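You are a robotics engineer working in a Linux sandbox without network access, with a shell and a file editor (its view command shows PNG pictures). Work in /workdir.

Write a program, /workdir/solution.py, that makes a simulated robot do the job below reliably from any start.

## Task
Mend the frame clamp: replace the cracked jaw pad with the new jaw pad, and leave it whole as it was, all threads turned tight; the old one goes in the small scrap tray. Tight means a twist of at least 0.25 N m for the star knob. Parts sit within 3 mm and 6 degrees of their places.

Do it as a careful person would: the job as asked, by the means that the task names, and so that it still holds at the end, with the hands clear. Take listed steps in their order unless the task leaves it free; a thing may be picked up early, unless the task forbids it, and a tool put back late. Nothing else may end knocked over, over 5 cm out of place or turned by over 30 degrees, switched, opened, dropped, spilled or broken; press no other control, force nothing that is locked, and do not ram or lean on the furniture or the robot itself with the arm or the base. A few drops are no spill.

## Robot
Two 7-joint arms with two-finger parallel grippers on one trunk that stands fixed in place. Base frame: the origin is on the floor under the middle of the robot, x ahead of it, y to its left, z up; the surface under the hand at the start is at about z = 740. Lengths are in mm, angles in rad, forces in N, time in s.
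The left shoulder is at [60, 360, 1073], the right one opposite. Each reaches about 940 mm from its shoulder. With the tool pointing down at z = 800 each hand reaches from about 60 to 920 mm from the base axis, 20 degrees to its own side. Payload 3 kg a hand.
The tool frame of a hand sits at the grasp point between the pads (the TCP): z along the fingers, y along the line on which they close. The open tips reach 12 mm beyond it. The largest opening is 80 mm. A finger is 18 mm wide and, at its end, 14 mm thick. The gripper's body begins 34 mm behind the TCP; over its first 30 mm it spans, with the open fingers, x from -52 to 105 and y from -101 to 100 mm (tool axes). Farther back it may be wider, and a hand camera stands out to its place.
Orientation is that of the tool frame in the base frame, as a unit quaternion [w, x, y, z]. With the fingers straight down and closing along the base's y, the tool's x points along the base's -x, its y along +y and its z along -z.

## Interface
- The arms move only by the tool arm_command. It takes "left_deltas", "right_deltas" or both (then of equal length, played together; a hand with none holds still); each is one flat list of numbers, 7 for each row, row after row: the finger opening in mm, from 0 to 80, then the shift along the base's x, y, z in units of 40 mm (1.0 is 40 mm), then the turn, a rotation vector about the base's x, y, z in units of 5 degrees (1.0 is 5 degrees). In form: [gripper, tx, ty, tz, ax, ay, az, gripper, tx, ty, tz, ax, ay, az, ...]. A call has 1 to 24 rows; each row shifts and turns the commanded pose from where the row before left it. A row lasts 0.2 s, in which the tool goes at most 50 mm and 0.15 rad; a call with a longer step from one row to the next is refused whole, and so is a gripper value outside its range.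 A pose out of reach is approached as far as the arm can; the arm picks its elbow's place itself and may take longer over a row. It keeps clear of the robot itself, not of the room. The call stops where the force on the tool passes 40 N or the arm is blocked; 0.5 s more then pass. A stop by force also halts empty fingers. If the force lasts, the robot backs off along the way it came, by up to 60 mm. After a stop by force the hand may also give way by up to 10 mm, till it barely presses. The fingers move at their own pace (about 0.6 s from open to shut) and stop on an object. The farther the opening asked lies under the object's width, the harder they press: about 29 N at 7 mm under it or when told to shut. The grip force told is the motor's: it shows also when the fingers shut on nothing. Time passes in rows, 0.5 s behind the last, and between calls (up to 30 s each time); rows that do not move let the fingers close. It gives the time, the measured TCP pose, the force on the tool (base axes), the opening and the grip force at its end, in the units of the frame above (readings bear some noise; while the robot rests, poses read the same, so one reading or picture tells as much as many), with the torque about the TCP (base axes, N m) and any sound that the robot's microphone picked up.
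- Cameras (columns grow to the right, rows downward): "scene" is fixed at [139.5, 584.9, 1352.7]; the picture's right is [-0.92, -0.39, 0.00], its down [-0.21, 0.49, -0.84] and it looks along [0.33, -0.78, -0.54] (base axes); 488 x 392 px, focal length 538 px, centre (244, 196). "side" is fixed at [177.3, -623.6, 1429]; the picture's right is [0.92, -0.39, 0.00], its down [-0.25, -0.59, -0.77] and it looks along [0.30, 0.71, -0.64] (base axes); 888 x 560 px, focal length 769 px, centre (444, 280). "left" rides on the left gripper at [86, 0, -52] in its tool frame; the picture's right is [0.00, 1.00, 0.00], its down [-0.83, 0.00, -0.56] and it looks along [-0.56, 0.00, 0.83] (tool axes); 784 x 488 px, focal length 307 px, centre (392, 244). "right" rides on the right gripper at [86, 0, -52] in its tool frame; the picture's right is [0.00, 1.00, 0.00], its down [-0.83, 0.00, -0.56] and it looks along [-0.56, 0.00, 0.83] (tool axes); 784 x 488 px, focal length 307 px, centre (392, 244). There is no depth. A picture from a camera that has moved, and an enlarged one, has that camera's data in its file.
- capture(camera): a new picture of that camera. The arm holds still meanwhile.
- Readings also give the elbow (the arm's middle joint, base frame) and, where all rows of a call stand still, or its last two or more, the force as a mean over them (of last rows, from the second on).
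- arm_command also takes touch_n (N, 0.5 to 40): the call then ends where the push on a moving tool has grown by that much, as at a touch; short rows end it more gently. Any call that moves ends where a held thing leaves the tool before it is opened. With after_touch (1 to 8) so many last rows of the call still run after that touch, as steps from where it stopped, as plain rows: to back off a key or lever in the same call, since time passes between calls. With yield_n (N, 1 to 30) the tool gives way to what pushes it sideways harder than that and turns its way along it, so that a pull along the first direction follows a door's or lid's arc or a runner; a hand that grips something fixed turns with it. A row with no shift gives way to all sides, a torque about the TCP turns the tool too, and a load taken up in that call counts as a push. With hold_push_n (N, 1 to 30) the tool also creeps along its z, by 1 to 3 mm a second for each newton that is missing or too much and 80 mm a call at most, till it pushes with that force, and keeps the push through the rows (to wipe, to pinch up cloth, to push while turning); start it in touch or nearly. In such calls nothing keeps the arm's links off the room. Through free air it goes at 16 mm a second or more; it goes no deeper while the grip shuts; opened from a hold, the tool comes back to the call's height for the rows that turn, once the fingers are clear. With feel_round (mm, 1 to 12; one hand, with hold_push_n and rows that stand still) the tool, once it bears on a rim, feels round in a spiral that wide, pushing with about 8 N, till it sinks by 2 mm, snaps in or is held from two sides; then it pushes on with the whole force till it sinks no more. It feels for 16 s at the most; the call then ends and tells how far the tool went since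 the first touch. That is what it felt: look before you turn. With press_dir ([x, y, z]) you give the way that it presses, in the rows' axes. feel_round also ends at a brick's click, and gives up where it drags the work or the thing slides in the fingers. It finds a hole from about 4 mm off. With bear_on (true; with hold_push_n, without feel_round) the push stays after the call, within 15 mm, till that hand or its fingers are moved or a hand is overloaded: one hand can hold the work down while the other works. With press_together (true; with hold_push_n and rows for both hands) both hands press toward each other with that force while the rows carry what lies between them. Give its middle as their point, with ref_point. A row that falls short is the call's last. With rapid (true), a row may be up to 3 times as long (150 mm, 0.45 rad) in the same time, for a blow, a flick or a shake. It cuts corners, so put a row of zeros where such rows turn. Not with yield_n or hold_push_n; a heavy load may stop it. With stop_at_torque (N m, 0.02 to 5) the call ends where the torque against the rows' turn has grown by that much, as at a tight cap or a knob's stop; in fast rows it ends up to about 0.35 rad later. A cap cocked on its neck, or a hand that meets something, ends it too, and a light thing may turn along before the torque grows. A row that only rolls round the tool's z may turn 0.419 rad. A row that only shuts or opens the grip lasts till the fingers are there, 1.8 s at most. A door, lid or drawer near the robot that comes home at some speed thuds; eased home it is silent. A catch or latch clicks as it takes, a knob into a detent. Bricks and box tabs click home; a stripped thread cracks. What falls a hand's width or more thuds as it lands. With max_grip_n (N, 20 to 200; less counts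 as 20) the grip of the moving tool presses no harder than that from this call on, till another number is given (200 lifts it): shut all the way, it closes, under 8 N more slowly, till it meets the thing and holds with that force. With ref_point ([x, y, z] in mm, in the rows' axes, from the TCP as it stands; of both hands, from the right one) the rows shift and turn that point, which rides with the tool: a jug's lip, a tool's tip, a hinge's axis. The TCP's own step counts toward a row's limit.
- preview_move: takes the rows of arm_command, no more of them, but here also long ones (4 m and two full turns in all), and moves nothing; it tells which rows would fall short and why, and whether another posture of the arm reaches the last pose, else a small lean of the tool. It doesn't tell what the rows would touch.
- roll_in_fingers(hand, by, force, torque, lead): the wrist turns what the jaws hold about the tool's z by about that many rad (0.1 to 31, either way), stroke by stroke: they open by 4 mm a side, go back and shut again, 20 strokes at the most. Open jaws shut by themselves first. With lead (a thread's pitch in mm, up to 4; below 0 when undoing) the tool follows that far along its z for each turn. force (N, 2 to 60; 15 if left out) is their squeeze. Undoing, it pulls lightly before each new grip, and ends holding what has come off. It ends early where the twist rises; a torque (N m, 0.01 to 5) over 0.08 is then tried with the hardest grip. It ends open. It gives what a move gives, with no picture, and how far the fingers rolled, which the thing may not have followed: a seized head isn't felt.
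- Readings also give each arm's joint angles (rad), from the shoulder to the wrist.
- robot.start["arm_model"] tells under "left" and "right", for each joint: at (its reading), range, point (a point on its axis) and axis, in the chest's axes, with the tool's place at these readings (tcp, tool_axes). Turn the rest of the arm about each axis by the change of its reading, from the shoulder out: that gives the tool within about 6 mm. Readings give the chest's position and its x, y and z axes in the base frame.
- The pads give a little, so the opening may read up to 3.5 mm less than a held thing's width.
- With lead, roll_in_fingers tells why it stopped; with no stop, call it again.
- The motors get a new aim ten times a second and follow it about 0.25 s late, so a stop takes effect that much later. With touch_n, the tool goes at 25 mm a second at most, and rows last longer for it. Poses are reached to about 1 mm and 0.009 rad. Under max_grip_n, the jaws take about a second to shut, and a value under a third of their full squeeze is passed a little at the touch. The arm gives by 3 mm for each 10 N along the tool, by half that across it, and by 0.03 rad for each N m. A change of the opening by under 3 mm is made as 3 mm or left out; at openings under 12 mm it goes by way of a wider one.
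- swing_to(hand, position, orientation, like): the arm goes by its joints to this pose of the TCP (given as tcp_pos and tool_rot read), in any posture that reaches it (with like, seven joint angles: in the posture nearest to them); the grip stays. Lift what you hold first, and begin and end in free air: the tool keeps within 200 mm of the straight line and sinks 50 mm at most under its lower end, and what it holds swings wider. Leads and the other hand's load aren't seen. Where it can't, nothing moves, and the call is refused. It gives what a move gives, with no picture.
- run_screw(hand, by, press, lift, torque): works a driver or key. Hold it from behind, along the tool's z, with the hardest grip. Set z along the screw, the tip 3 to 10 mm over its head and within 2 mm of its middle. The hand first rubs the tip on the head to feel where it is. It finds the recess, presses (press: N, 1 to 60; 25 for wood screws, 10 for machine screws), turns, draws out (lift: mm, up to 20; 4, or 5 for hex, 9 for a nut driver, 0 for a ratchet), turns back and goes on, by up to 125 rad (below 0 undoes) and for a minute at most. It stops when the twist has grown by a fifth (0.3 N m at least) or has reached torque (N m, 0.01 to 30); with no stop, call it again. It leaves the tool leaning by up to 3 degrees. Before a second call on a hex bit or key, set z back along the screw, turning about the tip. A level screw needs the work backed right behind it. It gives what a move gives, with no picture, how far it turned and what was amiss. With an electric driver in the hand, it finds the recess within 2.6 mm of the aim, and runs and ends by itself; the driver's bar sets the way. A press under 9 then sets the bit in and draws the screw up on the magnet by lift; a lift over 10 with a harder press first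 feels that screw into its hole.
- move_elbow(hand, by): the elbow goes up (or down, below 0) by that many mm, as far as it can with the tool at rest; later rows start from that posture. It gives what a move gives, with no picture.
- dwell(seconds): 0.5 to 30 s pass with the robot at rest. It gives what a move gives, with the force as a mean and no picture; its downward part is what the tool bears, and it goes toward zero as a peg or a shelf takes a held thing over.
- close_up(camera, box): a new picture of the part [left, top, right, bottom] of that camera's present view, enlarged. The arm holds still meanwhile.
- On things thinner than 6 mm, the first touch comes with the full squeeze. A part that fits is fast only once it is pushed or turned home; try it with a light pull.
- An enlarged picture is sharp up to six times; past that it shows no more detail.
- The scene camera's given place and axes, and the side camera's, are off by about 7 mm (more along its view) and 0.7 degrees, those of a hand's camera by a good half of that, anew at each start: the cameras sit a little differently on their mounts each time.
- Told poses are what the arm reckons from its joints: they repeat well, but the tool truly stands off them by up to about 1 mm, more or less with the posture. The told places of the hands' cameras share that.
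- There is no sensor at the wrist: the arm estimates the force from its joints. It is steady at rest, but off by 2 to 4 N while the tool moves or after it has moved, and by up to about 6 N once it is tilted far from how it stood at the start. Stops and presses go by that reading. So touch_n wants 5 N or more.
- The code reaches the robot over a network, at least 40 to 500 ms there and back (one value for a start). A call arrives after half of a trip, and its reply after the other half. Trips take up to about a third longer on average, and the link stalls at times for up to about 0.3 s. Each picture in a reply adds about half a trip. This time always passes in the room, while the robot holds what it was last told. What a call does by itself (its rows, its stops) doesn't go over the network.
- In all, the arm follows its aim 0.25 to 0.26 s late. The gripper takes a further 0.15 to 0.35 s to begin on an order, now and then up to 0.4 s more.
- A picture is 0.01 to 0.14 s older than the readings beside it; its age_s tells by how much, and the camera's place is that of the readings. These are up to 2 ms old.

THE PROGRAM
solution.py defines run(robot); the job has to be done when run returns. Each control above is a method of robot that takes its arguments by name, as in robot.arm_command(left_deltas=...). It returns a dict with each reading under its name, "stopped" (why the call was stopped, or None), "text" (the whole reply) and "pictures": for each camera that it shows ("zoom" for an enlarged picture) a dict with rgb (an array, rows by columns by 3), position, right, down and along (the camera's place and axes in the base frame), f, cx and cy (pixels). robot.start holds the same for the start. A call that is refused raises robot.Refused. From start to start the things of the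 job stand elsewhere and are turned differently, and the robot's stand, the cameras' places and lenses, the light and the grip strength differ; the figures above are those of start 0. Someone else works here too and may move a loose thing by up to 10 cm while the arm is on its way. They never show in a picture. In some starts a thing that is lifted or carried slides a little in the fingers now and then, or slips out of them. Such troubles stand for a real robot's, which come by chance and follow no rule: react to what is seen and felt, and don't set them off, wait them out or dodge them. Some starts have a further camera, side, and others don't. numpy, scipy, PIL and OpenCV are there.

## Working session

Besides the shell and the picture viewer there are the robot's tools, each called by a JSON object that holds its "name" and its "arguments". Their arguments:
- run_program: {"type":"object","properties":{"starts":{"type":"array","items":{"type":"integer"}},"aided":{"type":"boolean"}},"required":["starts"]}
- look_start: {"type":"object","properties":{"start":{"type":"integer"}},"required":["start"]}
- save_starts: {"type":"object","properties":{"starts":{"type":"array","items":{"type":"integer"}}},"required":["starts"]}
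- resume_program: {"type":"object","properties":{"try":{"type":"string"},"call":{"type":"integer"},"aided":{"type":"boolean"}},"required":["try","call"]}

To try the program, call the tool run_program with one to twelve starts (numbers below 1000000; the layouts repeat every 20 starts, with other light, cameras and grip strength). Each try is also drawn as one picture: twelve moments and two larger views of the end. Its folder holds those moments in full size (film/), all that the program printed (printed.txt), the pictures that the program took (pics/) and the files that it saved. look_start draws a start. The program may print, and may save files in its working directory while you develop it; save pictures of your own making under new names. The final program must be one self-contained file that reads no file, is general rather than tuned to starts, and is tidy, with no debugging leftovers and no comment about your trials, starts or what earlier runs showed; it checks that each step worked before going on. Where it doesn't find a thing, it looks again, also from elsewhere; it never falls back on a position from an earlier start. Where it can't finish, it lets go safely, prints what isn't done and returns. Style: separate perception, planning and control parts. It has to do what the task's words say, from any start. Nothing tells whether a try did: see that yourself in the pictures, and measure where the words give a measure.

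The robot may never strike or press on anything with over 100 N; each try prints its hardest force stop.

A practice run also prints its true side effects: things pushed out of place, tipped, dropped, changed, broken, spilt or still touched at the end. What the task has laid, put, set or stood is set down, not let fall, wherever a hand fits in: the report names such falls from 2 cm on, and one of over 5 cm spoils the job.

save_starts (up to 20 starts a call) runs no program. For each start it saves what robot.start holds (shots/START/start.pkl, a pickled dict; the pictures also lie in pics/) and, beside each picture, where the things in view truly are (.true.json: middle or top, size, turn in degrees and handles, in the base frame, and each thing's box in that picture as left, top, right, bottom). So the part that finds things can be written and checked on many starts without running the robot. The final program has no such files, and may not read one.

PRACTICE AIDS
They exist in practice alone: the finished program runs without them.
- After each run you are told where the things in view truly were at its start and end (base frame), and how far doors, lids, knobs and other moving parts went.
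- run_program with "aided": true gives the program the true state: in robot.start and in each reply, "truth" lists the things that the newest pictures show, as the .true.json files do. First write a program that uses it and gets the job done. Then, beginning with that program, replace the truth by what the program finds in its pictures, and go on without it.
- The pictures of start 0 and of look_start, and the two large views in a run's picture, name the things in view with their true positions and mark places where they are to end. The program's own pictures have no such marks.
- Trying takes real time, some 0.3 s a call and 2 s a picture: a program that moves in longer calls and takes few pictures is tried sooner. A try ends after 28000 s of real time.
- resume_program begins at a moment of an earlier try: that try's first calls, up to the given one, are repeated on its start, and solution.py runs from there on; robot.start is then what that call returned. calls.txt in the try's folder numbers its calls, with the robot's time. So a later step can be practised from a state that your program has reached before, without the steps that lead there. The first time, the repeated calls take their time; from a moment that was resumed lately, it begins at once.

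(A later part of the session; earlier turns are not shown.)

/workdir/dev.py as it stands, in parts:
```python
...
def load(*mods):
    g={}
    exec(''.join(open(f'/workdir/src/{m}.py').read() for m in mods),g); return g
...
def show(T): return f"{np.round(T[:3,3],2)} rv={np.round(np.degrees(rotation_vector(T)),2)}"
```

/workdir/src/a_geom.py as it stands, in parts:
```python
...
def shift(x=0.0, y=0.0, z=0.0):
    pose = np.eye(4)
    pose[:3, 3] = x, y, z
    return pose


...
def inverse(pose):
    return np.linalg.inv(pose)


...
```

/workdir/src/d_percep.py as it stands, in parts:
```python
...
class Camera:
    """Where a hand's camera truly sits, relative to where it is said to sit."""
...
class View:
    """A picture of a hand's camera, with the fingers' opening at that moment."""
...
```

```bash
cd /workdir; cat lib0.py dbg0.py solution.py; cat t4b.py t8.py; cat mm.py; ls runs/009_start0 runs/002_start0 runs/007_start0; nproc; free -g
```

```text
import numpy as np, pickle, time
from scipy.spatial.transform import Rotation as Rot
from PIL import Image

def quat_R(q): return Rot.from_quat([q[1],q[2],q[3],q[0]]).as_matrix()
def R_quat(R):
    q=Rot.from_matrix(R).as_quat(); return [float(q[3]),float(q[0]),float(q[1]),float(q[2])]
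DOWN=np.diag([-1.,1.,-1.])
def Rz(deg): return Rot.from_euler('z',deg,degrees=True).as_matrix()
def Rx(deg): return Rot.from_euler('x',deg,degrees=True).as_matrix()
def Ry(deg): return Rot.from_euler('y',deg,degrees=True).as_matrix()
def down(yaw=0,pitch=0,roll=0): return Rz(yaw)@Ry(pitch)@Rx(roll)@DOWN
CAMP=np.array([86.,0,-52]); 
class Arm:
    def __init__(s,robot,hand):
        s.r=robot; s.h=hand; s.take(robot.start); s.g=s.w
    def take(s,rep):
        s.rep=rep
        s.p=np.array(rep[s.h+'_tcp_pos'],float); s.R=quat_R(rep[s.h+'_tool_rot']); s.w=rep[s.h+'_grip_width']
        s.F=np.array(rep[s.h+'_force']); s.T=np.array(rep[s.h+'_torque']); s.q=rep[s.h+'_joint angles']
        return rep
    def log(s,t=''):
        e=Rot.from_matrix(s.R@DOWN.T).as_euler('ZYX',degrees=True)
        print(f"{t:14s} t={s.rep['time_s']:.1f} p={s.p} ypr={np.round(e,2)} w={s.w} gf={s.rep[s.h+'_gripper_force']} F={s.F} T={s.T} q={s.q} stop={s.rep['stopped']}",flush=True)
    def rows(s,rows,**k):
        flat=[]
        for g,d,w in rows: flat+=[float(g)]+[float(x)/40 for x in d]+[float(np.degrees(x))/5 for x in w]
        return s.take(s.r.arm_command(**{s.h+'_deltas':flat},**k))
    def go(s,p=None,R=None,g=None,step=45,astep=0.14,**k):
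        p=s.p if p is None else np.array(p,float); R=s.R if R is None else R
        if g is not None: s.g=g
        s.g=min(80,s.g)
        d=p-s.p; w=Rot.from_matrix(R@s.R.T).as_rotvec()
        n=max(1,int(np.ceil(max(np.linalg.norm(d)/step,np.linalg.norm(w)/astep))))
        left=n
        while left>0:
            m=min(24,left); left-=m
            rep=s.rows([(s.g,d/n,w/n)]*m,**k)
            if rep['stopped']: break
        return rep
    def look(s,target,dist,R):
        along=R@np.array([-0.5619,0,0.8272])
        cam=np.array(target)-along*dist
        return s.go(cam-R@CAMP,R)
N=[0]
def save(pic,name):
    pickle.dump(pic,open(name+'.pkl','wb')); Image.fromarray(pic['rgb']).save(name+'.png')
def tr(rep,*names):
    for t in rep.get('truth',[]) or []:
        if any(n in t['name'] for n in names): print('   T',t['name'],t.get('centre'),t.get('yaw'),t.get('tilt'),t.get('foot_top_z'), {k:v for k,v in t.items() if k not in('name','centre','yaw','tilt','foot_top_z','box','size')})
def extra(rep):
    print('   |'.join(l for l in rep['text'].split('\n') if not l.startswith(('left_','right_','chest','time_s'))))
def mkshot(robot):
    def shot(n,A,box=(262,164,522,324),cam=None):
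        cam=cam or A.h
        rep=robot.close_up(camera=cam,box=list(box)) if box else robot.capture(camera=cam)
        z=dict(rep['pictures']['zoom' if box else cam]); z['tcp']=A.p; z['R']=A.R; z['w']=A.w; z['truth']=rep.get('truth'); z['hand']=A.h
        save(z,n); return rep
    return shot
import numpy as np, pickle, time
from scipy.spatial.transform import Rotation as Rot
from PIL import Image

def quat_R(q): return Rot.from_quat([q[1],q[2],q[3],q[0]]).as_matrix()
def R_quat(R):
    q=Rot.from_matrix(R).as_quat(); return [float(q[3]),float(q[0]),float(q[1]),float(q[2])]
DOWN=np.diag([-1.,1.,-1.])
def Rz(deg): return Rot.from_euler('z',deg,degrees=True).as_matrix()
def Rx(deg): return Rot.from_euler('x',deg,degrees=True).as_matrix()
def Ry(deg): return Rot.from_euler('y',deg,degrees=True).as_matrix()
def down(yaw=0,pitch=0,roll=0): return Rz(yaw)@Ry(pitch)@Rx(roll)@DOWN
CAMP=np.array([86.,0,-52]); 
class Arm:
    def __init__(s,robot,hand):
        s.r=robot; s.h=hand; s.take(robot.start); s.g=s.w
    def take(s,rep):
        s.rep=rep
        s.p=np.array(rep[s.h+'_tcp_pos'],float); s.R=quat_R(rep[s.h+'_tool_rot']); s.w=rep[s.h+'_grip_width']
        s.F=np.array(rep[s.h+'_force']); s.T=np.array(rep[s.h+'_torque']); s.q=rep[s.h+'_joint angles']
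        return rep
    def log(s,t=''):
        e=Rot.from_matrix(s.R@DOWN.T).as_euler('ZYX',degrees=True)
        print(f"{t:14s} t={s.rep['time_s']:.1f} p={s.p} ypr={np.round(e,2)} w={s.w} gf={s.rep[s.h+'_gripper_force']} F={s.F} T={s.T} q={s.q} stop={s.rep['stopped']}",flush=True)
    def rows(s,rows,**k):
        flat=[]
        for g,d,w in rows: flat+=[float(g)]+[float(x)/40 for x in d]+[float(np.degrees(x))/5 for x in w]
        return s.take(s.r.arm_command(**{s.h+'_deltas':flat},**k))
    def go(s,p=None,R=None,g=None,step=45,astep=0.14,**k):
        p=s.p if p is None else np.array(p,float); R=s.R if R is None else R
        if g is not None: s.g=g
        s.g=min(80,s.g)
        d=p-s.p; w=Rot.from_matrix(R@s.R.T).as_rotvec()
        n=max(1,int(np.ceil(max(np.linalg.norm(d)/step,np.linalg.norm(w)/astep))))
        left=n
        while left>0:
            m=min(24,left); left-=m
            rep=s.rows([(s.g,d/n,w/n)]*m,**k)
            if rep['stopped']: break
        return rep
    def look(s,target,dist,R):
        along=R@np.array([-0.5619,0,0.8272])
        cam=np.array(target)-along*dist
        return s.go(cam-R@CAMP,R)
N=[0]
def save(pic,name):
    pickle.dump(pic,open(name+'.pkl','wb')); Image.fromarray(pic['rgb']).save(name+'.png')
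def tr(rep,*names):
    for t in rep.get('truth',[]) or []:
        if any(n in t['name'] for n in names): print('   T',t['name'],t.get('centre'),t.get('yaw'),t.get('tilt'),t.get('foot_top_z'), {k:v for k,v in t.items() if k not in('name','centre','yaw','tilt','foot_top_z','box','size')})
def extra(rep):
    print('   |'.join(l for l in rep['text'].split('\n') if not l.startswith(('left_','right_','chest','time_s'))))
def mkshot(robot):
    def shot(n,A,box=(262,164,522,324),cam=None):
        cam=cam or A.h
        rep=robot.close_up(camera=cam,box=list(box)) if box else robot.capture(camera=cam)
        z=dict(rep['pictures']['zoom' if box else cam]); z['tcp']=A.p; z['R']=A.R; z['w']=A.w; z['truth']=rep.get('truth'); z['hand']=A.h
        save(z,n); return rep
    return shot
def run(robot):
    L=Arm(robot,'left'); R=Arm(robot,'right'); shot=mkshot(robot)
    R.go([400,-480,1084])
    L.go([480,-20,900],down(0))
    cmd=np.zeros(3); rng=np.random.default_rng(0)
    for i in range(14):
        d=rng.normal(size=3)*(0.4 if i<8 else 3)*(i>0); cmd+=d
        n=1 if i<11 else 4
        L.rows([(80,d/n,np.zeros(3))]*n)
        rep=shot(f's{i}',L,(312,170,472,270)); 
        print(i,np.round(cmd,2),np.round(L.p-cmd,2),np.round(rep['pictures']['zoom']['position']-cmd,2),np.round(rep['pictures']['zoom']['along'],4))
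    L.go([330,130,900],down(0))
    for w in (80,50,20,0):
        L.go(g=w); L.go(); shot(f'f{w}',L,(200,268,584,488))
    L.go(g=20); L.go(); shot('fz',L,(312,330,472,430))
    for y in (-100,-45,0,45,100):
        L.go([480,-20,930],down(y/2),g=40); L.look([490,-25,810],175,down(y)); shot(f'c{y}',L,(212,110,572,334))
from ba import *
cam=Camera(); cam.correction=shift(-0.3,0.4,7.5)@turn('y',-0.5)@turn('z',0.4)
P={k:v+0.0013*(i%7+1) for i,(k,v) in enumerate(P0.items())}
P.update(k_z1=10.5,k_s1=.6,k_z2=13,k_s2=.9,k_z3=16,b_x0=-48.1,b_x1=78.1,b_w=26.1,b_r=2.5,j_gd=5.5,b_hx=-129.1,b_gh=67,b_hz=21)
P=pickle.load(open('P1.pkl','rb'))[0]; cam.correction=pickle.load(open('P1.pkl','rb'))[1]; P.update(f_xb=-8.5,f_x=9.001,f_z0=-5.301,f_z1=9.7,b_px=51,b_pl=23.01,b_pw=21.01,b_t=4.01,b_ph=29.7,j_gx=51,p_s=1.5,k_z1=11.9,k_s1=.5,k_z2=12.01)
T=shift(489.8,-30.6,749)@turn('z',90); F=(1,1,0.15,0.01,0.01,2)
r9=lambda n:mkview(f'runs/009_start0/{n}.pkl',cam); r6=lambda n:mkview(f'runs/006_start0/{n}.pkl',cam); r7=lambda n:mkview(f'runs/007_start0/{n}.pkl',cam)
G=[([r9(f'c{y}') for y in (-100,-45,0,45,100)]+[mkview(f'runs/002_start0/{n}_z.pkl',cam) for n in ('obl','top','low')],
   [mk('b',T,F),mk('j',T@shift(z=52),F),mk('w',T@shift(z=70),F),mk('k',T@shift(z=76)@turn('z',90),F),mk('p',T@shift(50,0,20),F)]),
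  ([r6('low_'+c) for c in 'abcd'],[mk('b',T,F),mk('p',T@shift(50,0,20),F)]),
  ([r7('emp_'+c) for c in 'abd'],[mk('b',T,F)]),
  ([r6('knob_a')],[mk('k',shift(400,180.5,749)@turn('z',-90),F)]),
  ([r6('washer_a')],[mk('w',shift(370,-30,749),F)]),
  ([r6('jaw_a')],[mk('j',shift(500,170,749)@turn('z',88)@shift(-14),F)]),
  ([mkview('runs/003_start0/pad_z.pkl',cam),r9('f80')],[mk('p',shift(386,81,749)@turn('z',-54),F)]),
]
H=(2,1,2,1,3,3); UP=turn('y',180)
G+=[([r7('k_over')],[mk('k',shift(0,1.5,17.5)@UP@turn('z',-90),H,True)]),
    ([r7('new_over')],[mk('p',shift(0,0,23)@UP,H,True)]),
    ([r6('washer_held')],[mk('w',shift(0,0,13)@UP,H,True)]),
    ([r7('jaw_over')],[mk('j',shift(0,0,14)@UP@shift(-14),H,True)])]
for n in ('f80','f50','f20','fz'):
    v=r9(n); G.append(([v],[mk('f',shift(y=v.opening/2),None,True),mk('f',np.diag([1,-1,1,1.])@shift(y=v.opening/2),None,True)]))
fixed='b_px j_gx k_z1 k_s1 k_h w_h j_h p_h b_h b_ch b_sh p_r b_r'.split()
bundle(G,P,fixed,(1.5,1.5,1,1,1,0.7,0.7,0.5,0.5),[cam],1.0)
print(show(cam.correction))
for V,B in G:
    for b in B:
        if b.kind!='f': print(b.kind,show(b.pose))
pickle.dump((P,cam.correction),open('P2.pkl','wb'))
sheet([draw(G[g][0][i],G[g][1]) for g,i in ((2,2),(9,0),(10,0),(13,0))],2)
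from dev import *
import json
cam=Camera(); ims=[]
for s in range(20):
    st=pickle.load(open(f'shots/{s}/start.pkl','rb'))
    T={t['name']:t for f in glob.glob(f'shots/{s}/pics/*.true.json') for t in json.load(open(f))['things']}
    w=np.array(T['thrust washer']['centre'])
    for h in ('left','right'):
        v=View(st['pictures'][h],cam,80); L=np.log(cv2.GaussianBlur(v.rgb.astype(np.float32),(0,0),1.5)+8)
        def at(p):
            px=v.pixels(apply(inverse(v.pose()),np.array(p,float)))
            if not v.shows(px,5): return ' '*17
            r,g,b=L[int(px[1]),int(px[0])]; return f'{np.exp(g)-8:4.0f} {r-g:5.2f} {g-b:5.2f} '
        gray=cv2.cvtColor(v.rgb,cv2.COLOR_RGB2GRAY).astype(np.float32)
        noise=np.median(abs(cv2.Laplacian(gray,cv2.CV_32F)))/0.6745/np.sqrt(20)
        if h=='left' or s%3==0: print(f'{s:2d}',h[0],'wood',at([w[0]+90,w[1]+(100 if h=='left' else -100),749]),'knob',at([w[0],w[1],853]),'jaw',at([w[0],w[1]+55,819]),'tray',at([w[0]+30,w[1]-204,753]),'n %.1f'%noise)
import sys,numpy as np,cv2
# mm.py out cols scale files...
out,cols,sc=sys.argv[1],int(sys.argv[2]),float(sys.argv[3])
ims=[cv2.imread(f) for f in sys.argv[4:]]
h,w=ims[0].shape[:2]; h=int(h*sc); w=int(w*sc)
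ims=[cv2.resize(i,(w,h),interpolation=cv2.INTER_AREA if sc<1 else cv2.INTER_CUBIC) for i in ims]
for i,f in zip(ims,sys.argv[4:]): cv2.putText(i,'/'.join(f.split('/')[-3:])[-40:],(3,14),0,0.45,(0,255,255),1)
while len(ims)%cols: ims.append(np.zeros_like(ims[0]))
cv2.imwrite(out,np.vstack([np.hstack(ims[i:i+cols]) for i in range(0,len(ims),cols)]))
runs/002_start0:
calls.txt
film
film.png
leaf.pkl
leaf.png
leaf_z.pkl
leaf_z.png
low.pkl
low.png
low_z.pkl
low_z.png
obl.pkl
obl.png
obl_z.pkl
obl_z.png
pics
printed.txt
solution.py
top.pkl
top.png
top_z.pkl
top_z.png

runs/007_start0:
calls.txt
emp_a.pkl
emp_a.png
emp_b.pkl
emp_b.png
emp_d.pkl
emp_d.png
film
film.png
hand_a.pkl
hand_a.png
jaw_in.pkl
jaw_in.png
jaw_over.pkl
jaw_over.png
k_on.pkl
k_on.png
k_over.pkl
k_over.png
new_held.pkl
new_held.png
new_in.pkl
new_in.png
new_over.pkl
new_over.png
new_set.pkl
new_set.png
old_held.pkl
old_held.png
old_held0.pkl
old_held0.png
pics
printed.txt
solution.py
tray.pkl
tray.png
w_over.pkl
w_over.png
w_set.pkl
w_set.png

runs/009_start0:
c-100.pkl
c-100.png
c-45.pkl
c-45.png
c0.pkl
c0.png
c100.pkl
c100.png
c45.pkl
c45.png
calls.txt
f0.pkl
f0.png
f20.pkl
f20.png
f50.pkl
f50.png
f80.pkl
f80.png
film
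film.png
fz.pkl
fz.png
pics
printed.txt
s0.pkl
s0.png
s1.pkl
s1.png
s10.pkl
s10.png
s11.pkl
s11.png
s12.pkl
s12.png
s13.pkl
s13.png
s2.pkl
s2.png
s3.pkl
s3.png
s4.pkl
s4.png
s5.pkl
s5.png
s6.pkl
s6.png
s7.pkl
s7.png
s8.pkl
s8.png
s9.pkl
s9.png
solution.py
2
               total        used        free      shared  buff/cache   available
Mem:               3           0           3           0           0           3
Swap:              0           0           0
```

View /workdir/start0/pics/000_side.png

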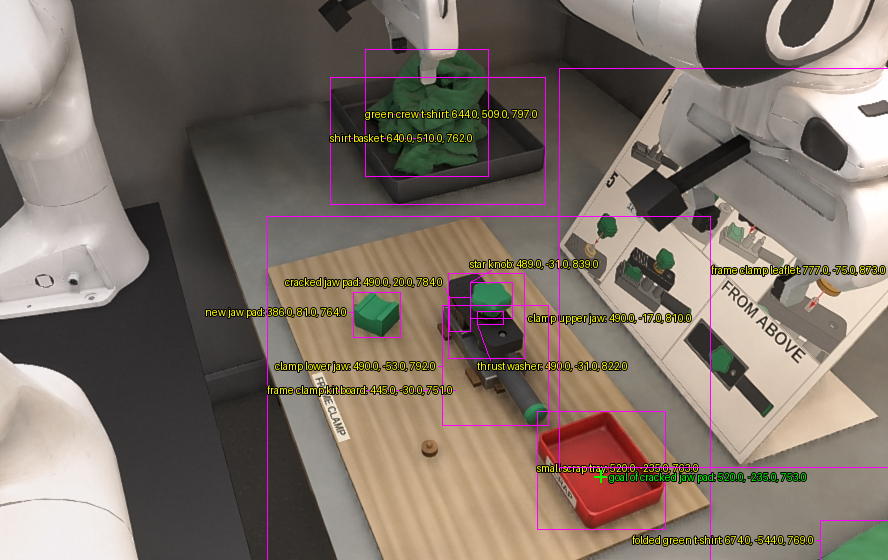

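View /workdir/start0/pics/000_left.png

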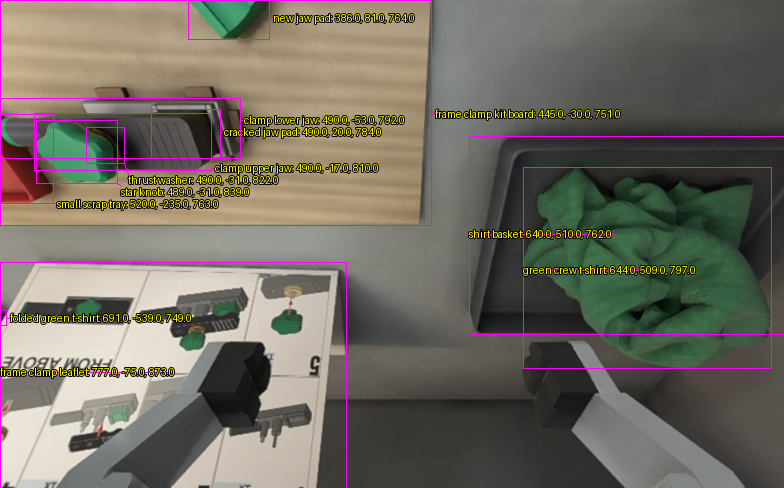

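```bash
cd /workdir; python3 mm.py v/a.png 3 0.66 runs/009_start0/c0.png runs/009_start0/c-100.png runs/009_start0/f20.png runs/007_start0/emp_a.png runs/007_start0/new_over.png runs/007_start0/jaw_over.png runs/007_start0/w_over.png runs/007_start0/k_over.png runs/007_start0/tray.png; python3 mm.py v/b.png 1 1.5 runs/002_start0/leaf_z.png; cat runs/007_start0/solution.py | sed -n '55,140p'
```

```text
        cam=cam or A.h
        rep=robot.close_up(camera=cam,box=list(box)) if box else robot.capture(camera=cam)
        z=dict(rep['pictures']['zoom' if box else cam]); z['tcp']=A.p; z['R']=A.R; z['w']=A.w; z['truth']=rep.get('truth'); z['hand']=A.h
        save(z,n); return rep
    return shot
def run(robot):
    L=Arm(robot,'left'); R=Arm(robot,'right'); shot=mkshot(robot)
    HB=(242,288,542,474)
    L.go([490,20,830],down(-90),g=58); L.go([490,20,792],step=5,touch_n=8); L.log('at old')
    shot('hand_a',L,(360,150,640,330),'side')
    L.go(g=0); L.log('old'); shot('old_held0',L,HB)
    L.go(L.p+[0,0,20],step=3); L.log('old up'); L.go(L.p+[0,0,70]); rep=shot('old_held',L,HB); tr(rep,'jaw')
    L.go([520,-100,890],down(0)); L.go([520,-235,850]); L.go([520,-235,795]); L.go([520,-235,765],step=4,touch_n=6); L.log('old down'); L.go(g=55); L.go([520,-235,880]); rep=shot('tray',L,None); tr(rep,'crack')
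    L.go([480,-10,900],down(0))
    L.look([490,0,790],180,down(0)); shot('emp_a',L)
    L.look([490,0,790],200,down(0,30)); shot('emp_b',L)
    L.go([480,0,920],down(0))
    L.look([490,10,780],170,down(-90)); shot('emp_d',L)
    L.go([386,81,860],down(-54),g=58); L.go(); L.go([386,81,772],step=15,); L.go(g=0); L.log('new')
    L.go(L.p+[0,0,80]); rep=shot('new_held',L,HB); tr(rep,'new')
    L.go([490,20.3,850],down(-90)); L.go([490,20.3,812]); rep=shot('new_over',L,(242,250,542,474)); tr(rep,'new')
    L.go([490,20.3,785],step=2,touch_n=8); L.log('new in'); rep=shot('new_in',L,(242,250,542,474)); tr(rep,'new','lower')
    L.go(g=58); L.go([490,20,880]); rep=shot('new_set',L,None); tr(rep,'new','lower')
    L.go([500,170,860],down(88),g=62); L.go([500,170,763],step=15); L.go(g=0); L.log('jaw'); L.go([500,170,860],step=15); 
    L.go([490,-16.5,860],down(90)); L.go([490,-16.5,852]); rep=shot('jaw_over',L,None); tr(rep,'upper','lower')
    L.go([490,-16.5,805],step=3,touch_n=8); L.log('jaw in'); rep=shot('jaw_in',L,None); tr(rep,'upper','lower')
    L.go(g=62); L.go([490,-17,880])
    L.go([370,-30,880],down(0),g=45); L.go([370,-30,770]); L.go([370,-30,755],step=3,touch_n=6); L.go(L.p+[0,0,1]); L.go(g=0); L.log('washer'); L.go([370,-30,860])
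    L.go([490,-30.5,860]); L.go([490,-30.5,852]); rep=shot('w_over',L,HB); tr(rep,'washer')
    L.go([490,-30.5,825],step=3,touch_n=6); L.log('w in'); L.go(L.p+[0,0,1],g=45); L.go([490,-30,880]); rep=shot('w_set',L,None); tr(rep,'washer','upper')
    L.go([400,179,880],g=66); L.go([400,179,767],step=15); L.go(g=0); L.log('knob'); L.go([400,179,880]); L.go([490,-30.5,880]); L.go([490,-30.5,860]); rep=shot('k_over',L,HB); tr(rep,'knob')
    L.go([490,-30.5,840],step=2,touch_n=6); L.log('k on'); rep=shot('k_on',L,HB); tr(rep,'knob')
```

View /workdir/v/a.png

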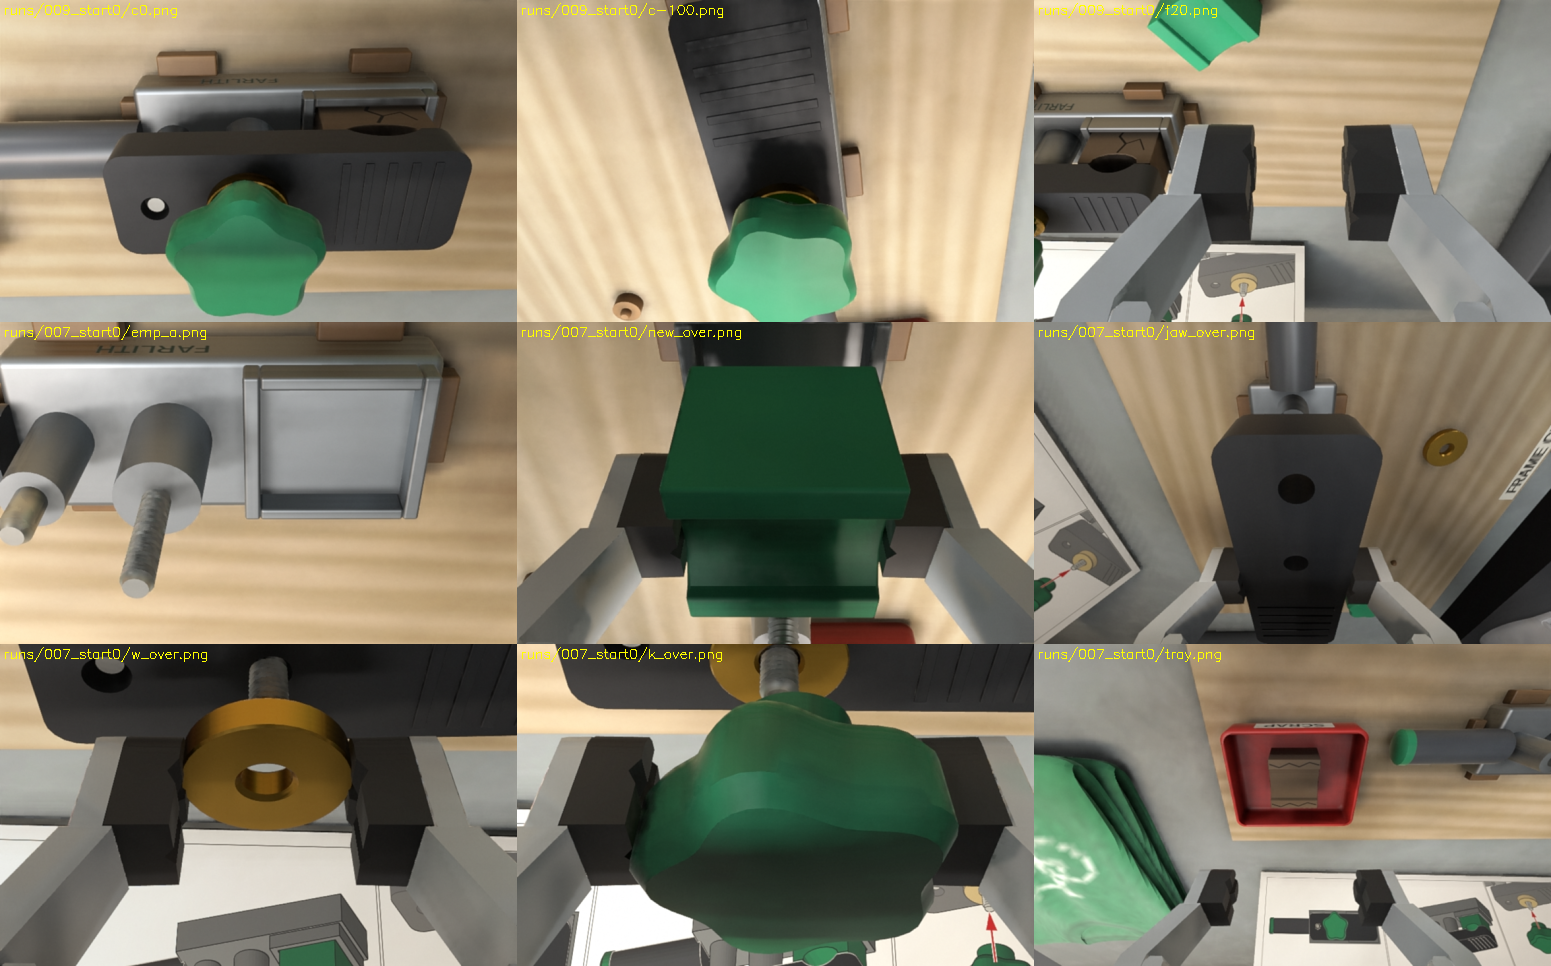

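View /workdir/v/b.png

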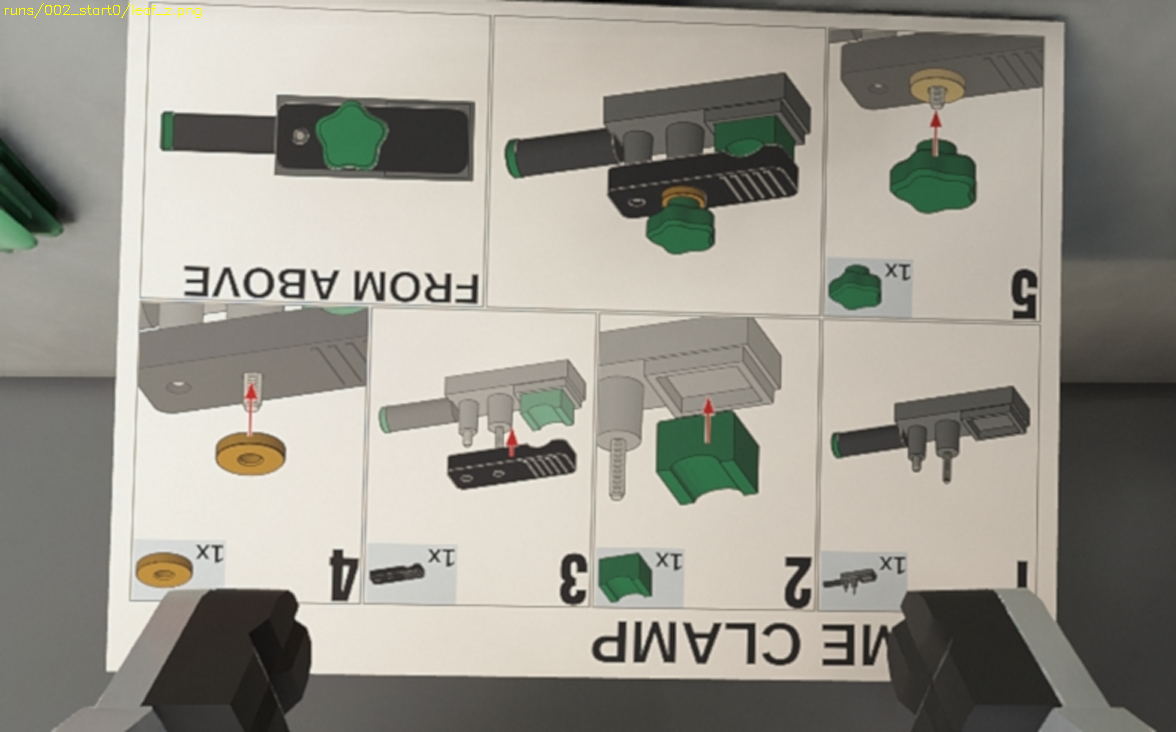

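```bash
cd /workdir; cat runs/007_start0/printed.txt | cut -c1-230 | head -50; cat runs/008_start0/printed.txt | cut -c1-330 | head -40
cat > t9.py <<'E'
from dev import *
for s in range(0,20,2):
    st=pickle.load(open(f'shots/{s}/start.pkl','rb'))
    for h in('left','right'):
        v=View(st['pictures'][h],Camera(),80); q=st[h+'_tool_rot']
        T=shift(*st[h+'_tcp_pos']); T[:3,:3]=Rotation.from_quat([*q[1:],q[0]]).as_matrix()
        print(s,h[0],show(inverse(T)@v.tool),round(v.f,1),v.centre,end=' | ')
    print()
E
python3 t9.py
```

```text
at old         t=338.6 p=[490.3  19.3 791.2] ypr=[-8.968e+01 -8.000e-02  8.000e-02] w=59.2 gf=0.1 F=[-1.7 -0.9  0.7] T=[ 0.16 -0.19 -0.03] q=[1.107, 0.546, -0.398, 2.19, 0.449, 0.48, -1.208] stop=None
old            t=341.2 p=[490.2  19.4 791.3] ypr=[-8.968e+01 -8.000e-02  8.000e-02] w=38.1 gf=28.5 F=[-1.7 -1.   1.2] T=[ 0.14 -0.21 -0.01] q=[1.107, 0.545, -0.398, 2.19, 0.449, 0.48, -1.208] stop=None
old up         t=344.0 p=[490.2  19.8 812.3] ypr=[-8.968e+01 -8.000e-02  8.000e-02] w=38.1 gf=29.1 F=[-0.9 -0.6 -1.3] T=[ 0.07 -0.03 -0.08] q=[1.126, 0.494, -0.426, 2.204, 0.41, 0.515, -1.182] stop=None
   T new jaw pad [386.0, 81.0, 764.0] -54.0 0 [749.0, 779.0] {}
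   T clamp upper jaw [500.0, 170.0, 758.0] -92.0 0 [749.0, 767.0] {}
   T cracked jaw pad [489.0, 21.0, 874.0] -90.0 0 [859.0, 890.0] {}
   T clamp lower jaw [490.0, -52.0, 792.0] -90.0 0 [749.0, 835.0] {}
old down       t=354.0 p=[ 519.5 -234.8  775.6] ypr=[-0.23  0.11  0.11] w=38.1 gf=29.0 F=[-0.5  0.  -0.1] T=[ 0.   -0.03  0.07] q=[1.269, 1.136, -0.545, 1.187, 0.602, 0.977, 0.648] stop=stopped in row 7 (left hand): the force on t
   T cracked jaw pad [517.0, -235.0, 768.0] 0.0 0 [753.0, 783.0] {}
new            t=375.4 p=[386.1  81.6 772.2] ypr=[-5.39e+01 -1.00e-01  5.00e-02] w=38.1 gf=28.6 F=[-1.7 -2.   0.7] T=[ 0.31 -0.25  0.08] q=[1.216, 0.401, -0.386, 2.562, 0.63, 0.25, -0.698] stop=None
   T new jaw pad [386.0, 81.0, 844.0] -54.0 0 [829.0, 859.0] {}
   T new jaw pad [489.0, 20.0, 804.0] -90.0 0 [788.0, 819.0] {}
new in         t=383.6 p=[490.1  19.7 800.4] ypr=[-8.984e+01  8.000e-02  2.400e-01] w=38.1 gf=28.9 F=[-2.1 -0.4  0.8] T=[ 0.17 -0.14  0.12] q=[1.114, 0.522, -0.408, 2.199, 0.424, 0.492, -1.192] stop=stopped in row 9 (left hand): t
   T new jaw pad [489.0, 19.0, 792.0] -90.0 0 [777.0, 807.0] {}
   T clamp lower jaw [490.0, -52.0, 792.0] -90.0 0 [749.0, 835.0] {}
   T new jaw pad [489.0, 21.0, 788.0] -90.0 11 [769.0, 806.0] {}
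   T clamp lower jaw [490.0, -52.0, 792.0] -90.0 0 [749.0, 835.0] {}
jaw            t=396.6 p=[500.1 170.3 762.7] ypr=[ 8.806e+01  8.000e-02 -2.400e-01] w=43.9 gf=28.5 F=[-2.2 -1.5 -1.1] T=[ 0.29 -0.46  0.03] q=[1.299, 0.67, -0.752, 2.342, 1.051, 0.508, 1.215] stop=None
   T clamp upper jaw [489.0, -17.0, 844.0] -90.0 0 [835.0, 853.0] {}
   T clamp lower jaw [490.0, -52.0, 792.0] -90.0 0 [749.0, 835.0] {}
jaw in         t=406.6 p=[490.4 -16.4 817.8] ypr=[8.951e+01 8.000e-02 2.400e-01] w=43.9 gf=29.2 F=[-1.  -1.1  0.6] T=[ 0.12 -0.25  0.  ] q=[1.581, 0.73, -0.862, 2.073, 0.855, 0.742, 1.724] stop=stopped in row 14 (left hand): the f
   T clamp upper jaw [490.0, -17.0, 810.0] -90.0 0 [801.0, 819.0] {}
   T clamp lower jaw [490.0, -52.0, 792.0] -90.0 0 [749.0, 835.0] {}
washer         t=419.5 p=[370.6 -29.8 762.6] ypr=[ 0.34 -0.34 -0.12] w=28.2 gf=29.3 F=[-1.2 -0.8 -0.8] T=[ 0.21 -0.17 -0.09] q=[1.506, 0.578, -0.506, 2.318, 0.735, 0.398, 0.384] stop=None
   T thrust washer [490.0, -31.0, 841.0] 179.0 0 [838.0, 844.0] {}
w in           t=427.0 p=[490.5 -30.2 847.1] ypr=[ 0.34 -0.34 -0.12] w=28.6 gf=29.4 F=[-1.2 -1.3 -0.6] T=[ 0.2  -0.13 -0.02] q=[1.417, 0.56, -0.681, 2.082, 0.555, 0.677, 0.375] stop=stopped in row 4 (left hand): the force on the t
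   T clamp upper jaw [490.0, -17.0, 810.0] -90.0 0 [801.0, 819.0] {}
   T thrust washer [489.0, -30.0, 822.0] 176.0 0 [819.0, 825.0] {}
knob           t=436.4 p=[400.5 179.6 766.8] ypr=[ 0.34 -0.34 -0.  ] w=45.9 gf=29.5 F=[-0.8 -0.7 -0.3] T=[ 0.18 -0.14  0.07] q=[1.183, 0.398, -0.492, 2.649, 0.948, 0.222, -0.204] stop=None
   T star knob [490.0, -29.0, 857.0] 0.0 0 [843.0, 871.0] {}
k on           t=444.0 p=[490.6 -31.2 851.7] ypr=[ 0.34 -0.34  0.23] w=45.9 gf=28.7 F=[ 0.6 -5.  -1. ] T=[ 0.6  -0.18 -0.01] q=[1.48, 0.579, -0.747, 2.075, 0.597, 0.707, 0.351] stop=stopped in row 7 (left hand): the force on the t
   T star knob [489.0, -31.0, 847.0] 0.0 1 [833.0, 861.0] {}
centred        t=445.3 p=[490.2 -31.9 850.9] ypr=[ 0.34 -0.35  0.46] w=45.9 gf=28.8 F=[ 0.1 -3.1  1.6] T=[ 0.55 -0.03 -0.01] q=[1.468, 0.578, -0.735, 2.072, 0.581, 0.709, 0.361] stop=None
   T star knob [489.0, -32.0, 846.0] 0.0 0 [832.0, 860.0] {}
   T clamp lower jaw [489.0, -53.0, 792.0] -90.0 0 [749.0, 835.0] {}
{'step': 24}   t=447.1 p=[488.7 -31.2 851. ] ypr=[-71.77  -0.3    0.36] w=45.9 gf=29.2 F=[-1.2 -1.2 -0.5] T=[ 0.3  -0.32 -0.01] q=[1.239, 0.483, -0.496, 2.101, 0.379, 0.635, -0.77] stop=None
   T star knob [489.0, -31.0, 846.0] -72.0 0 [832.0, 860.0] {}
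   T clamp lower jaw [490.0, -53.0, 792.0] -90.0 0 [749.0, 835.0] {}
{'step': 24, 'rapid': True} t=448.9 p=[489.5 -29.  850.9] ypr=[-143.75   -0.69    0.26] w=45.9 gf=28.5 F=[-1.1  0.  -1. ] T=[ 0.01 -0.52 -0.03] q=[0.995, 0.44, -0.258, 2.108, 0.209, 0.616, -1.92] stop=None
   T star knob [489.0, -30.0, 846.0] -144.0 1 [832.0, 861.0] {}
   T clamp lower jaw [490.0, -53.0, 792.0] -90.0 1 [749.0, 836.0] {}
{'step': 8.5}  t=451.9 p=[491.1 -28.9 850.5] ypr=[144.25  -0.51   0.28] w=45.9 gf=29.4 F=[-1.9  2.3  0.1] T=[ 0.23 -0.2  -0.02] q=[0.768, 0.431, -0.035, 2.101, 0.035, 0.618, -3.058] stop=None
   T star knob [491.0, -30.0, 846.0] 144.0 0 [832.0, 860.0] {}
   T clamp lower jaw [490.0, -53.0, 792.0] -90.0 0 [749.0, 835.0] {}
pull           t=453.3 p=[490.7 -29.3 850.8] ypr=[ 1.4425e+02 -3.3000e-01  1.1000e-01] w=45.9 gf=29.2 F=[ 0.3  0.1 -6. ] T=[ 0.25 -0.37  0.  ] q=[0.771, 0.429, -0.037, 2.103, 0.03, 0.618, -3.053] stop=None
   T star knob [490.0, -30.0, 846.0] 144.0 0 [832.0, 860.0] {}
   T clamp lower jaw [489.0, -53.0, 792.0] -90.0 0 [748.0, 836.0] {}
back           t=454.7 p=[490.9 -28.9 850.5] ypr=[144.25  -0.4    0.25] w=45.9 gf=28.7 F=[-0.9  1.4 -2.7] T=[ 0.16 -0.24  0.05] q=[0.768, 0.429, -0.033, 2.103, 0.035, 0.616, -3.056] stop=None
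   T star knob [490.0, -30.0, 846.0] 144.0 0 [832.0, 860.0] {}
   T clamp lower jaw [490.0, -53.0, 792.0] -90.0 0 [749.0, 835.0] {}
   T star knob [491.0, -30.0, 846.0] 144.0 0 [832.0, 860.0] {}
   T clamp lower jaw [490.0, -53.0, 792.0] -91.0 0 [749.0, 835.0] {}
reset          t=461.1 p=[490.6 -29.2 850.6] ypr=[ 6.509e+01 -2.500e-01 -3.000e-02] w=61.9 gf=0.0 F=[-1.2 -1.2 -1.6] T=[ 0.16 -0.05  0.06] q=[-0.476, 1.412, 1.457, 1.997, -1.475, 1.408, -3.644] stop=None
roll           t=524.2 p=[489.  -30.6 845.3] ypr=[85.54  0.71 -0.43] w=72.8 gf=0.0 F=[-2.5 -2.1  0. ] T=[ 0.27 -0.23  0.05] q=[-0.271, 0.819, 1.051, 2.047, -0.965, 0.867, -3.447] stop=None
fingers rolled: 15.359   |strokes: 6
   T star knob [489.0, -32.0, 843.0] -21.0 0 [829.0, 857.0] {}
   T clamp lower jaw [489.0, -53.0, 792.0] -90.0 0 [749.0, 835.0] {}
roll           t=588.4 p=[491.9 -29.4 841.8] ypr=[94.46  0.98 -0.12] w=70.0 gf=0.1 F=[-1.4 -0.7 -0.4] T=[ 0.1  -0.15 -0.11] q=[-0.201, 0.747, 0.956, 2.053, -0.867, 0.798, -3.349] stop=None
fingers rolled: 15.533   |strokes: 6
   T star knob [491.0, -29.0, 840.0] 166.0 0 [826.0, 854.0] {}
   T clamp lower jaw [490.0, -52.0, 792.0] -90.0 0 [749.0, 835.0] {}
roll           t=623.4 p=[489.8 -29.8 841.1] ypr=[-94.47  -0.58   1.64] w=69.7 gf=0.0 F=[-0.7 -1.2 -0.5] T=[ 0.14 -0.09 -0.08] q=[0.293, 0.487, 0.435, 2.115, -0.38, 0.581, -0.649] stop=the twist at the wrist rose to the torque asked for
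fingers rolled: 3.211   |strokes: 4   |stopped: the twist at the wrist rose to the torque asked for
   T star knob [490.0, -32.0, 839.0] -24.0 0 [825.0, 853.0] {}
   T clamp lower jaw [490.0, -53.0, 792.0] -89.0 0 [749.0, 835.0] {}
[490, 20, 880] [ 0.1 -0.9  0. ]
[490, 20, 880] [0.  0.3 0. ]
[490, 20, 880] [0.  0.3 0. ]
[490.5, 20, 880] [-0.1 -0.5  0.2]
[490.5, 20, 880] [-0.7  0.5 -0.2]
[490.5, 20, 880] [-0.2 -0.6  0.1]
[491, 20, 880] [ 0.3 -0.2 -0.1]
0 l [ 0.53  0.14 -0.1 ] rv=[0.05 0.03 0.01] 306.9 [391.5 243.5] | 0 r [ 0.74 -0.19 -0.09] rv=[-0.05  0.04  0.02] 306.9 [391.5 243.5] | 
2 l [ 0.16 -0.51 -0.02] rv=[ 0.03 -0.05 -0.08] 306.9 [391.5 243.5] | 2 r [-0.15 -0.13 -0.44] rv=[ 0.04 -0.06 -0.02] 306.9 [391.5 243.5] | 
4 l [0.13 0.17 0.09] rv=[ 0.07  0.03 -0.08] 306.9 [391.5 243.5] | 4 r [ 0.56 -0.3   0.08] rv=[ 0.05 -0.05 -0.04] 306.9 [391.5 243.5] | 
6 l [ 0.56 -0.09 -0.11] rv=[ 0.01 -0.04 -0.01] 306.9 [391.5 243.5] | 6 r [ 0.68 -0.63  0.12] rv=[ 0.01 -0.02  0.02] 306.9 [391.5 243.5] | 
8 l [-0.03 -0.49  0.16] rv=[-0.01 -0.04 -0.09] 306.9 [391.5 243.5] | 8 r [-0.44 -0.56  0.01] rv=[ 0.07 -0.05 -0.12] 306.9 [391.5 243.5] | 
10 l [ 1.14 -0.29  0.41] rv=[-0.07  0.04  0.02] 306.9 [391.5 243.5] | 10 r [-0.23 -0.36 -0.  ] rv=[-0.03 -0.03  0.04] 306.9 [391.5 243.5] | 
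12 l [ 0.35  0.07 -0.14] rv=[ 0.1  -0.06  0.01] 306.9 [391.5 243.5] | 12 r [0.47 0.07 0.01] rv=[ 0.12 -0.03  0.02] 306.9 [391.5 243.5] | 
14 l [0.04 0.46 0.09] rv=[0.02 0.16 0.07] 306.9 [391.5 243.5] | 14 r [0.44 0.43 0.18] rv=[-0.05  0.15  0.01] 306.9 [391.5 243.5] | 
16 l [ 0.44 -0.37 -0.09] rv=[ 0.06 -0.07  0.01] 306.9 [391.5 243.5] | 16 r [ 0.47 -0.18  0.12] rv=[-0.03 -0.04  0.05] 306.9 [391.5 243.5] | 
18 l [ 0.17  0.47 -0.13] rv=[-0.03  0.08  0.09] 306.9 [391.5 243.5] | 18 r [0.38 0.61 0.05] rv=[-0.03  0.08  0.01] 306.9 [391.5 243.5] | 
```

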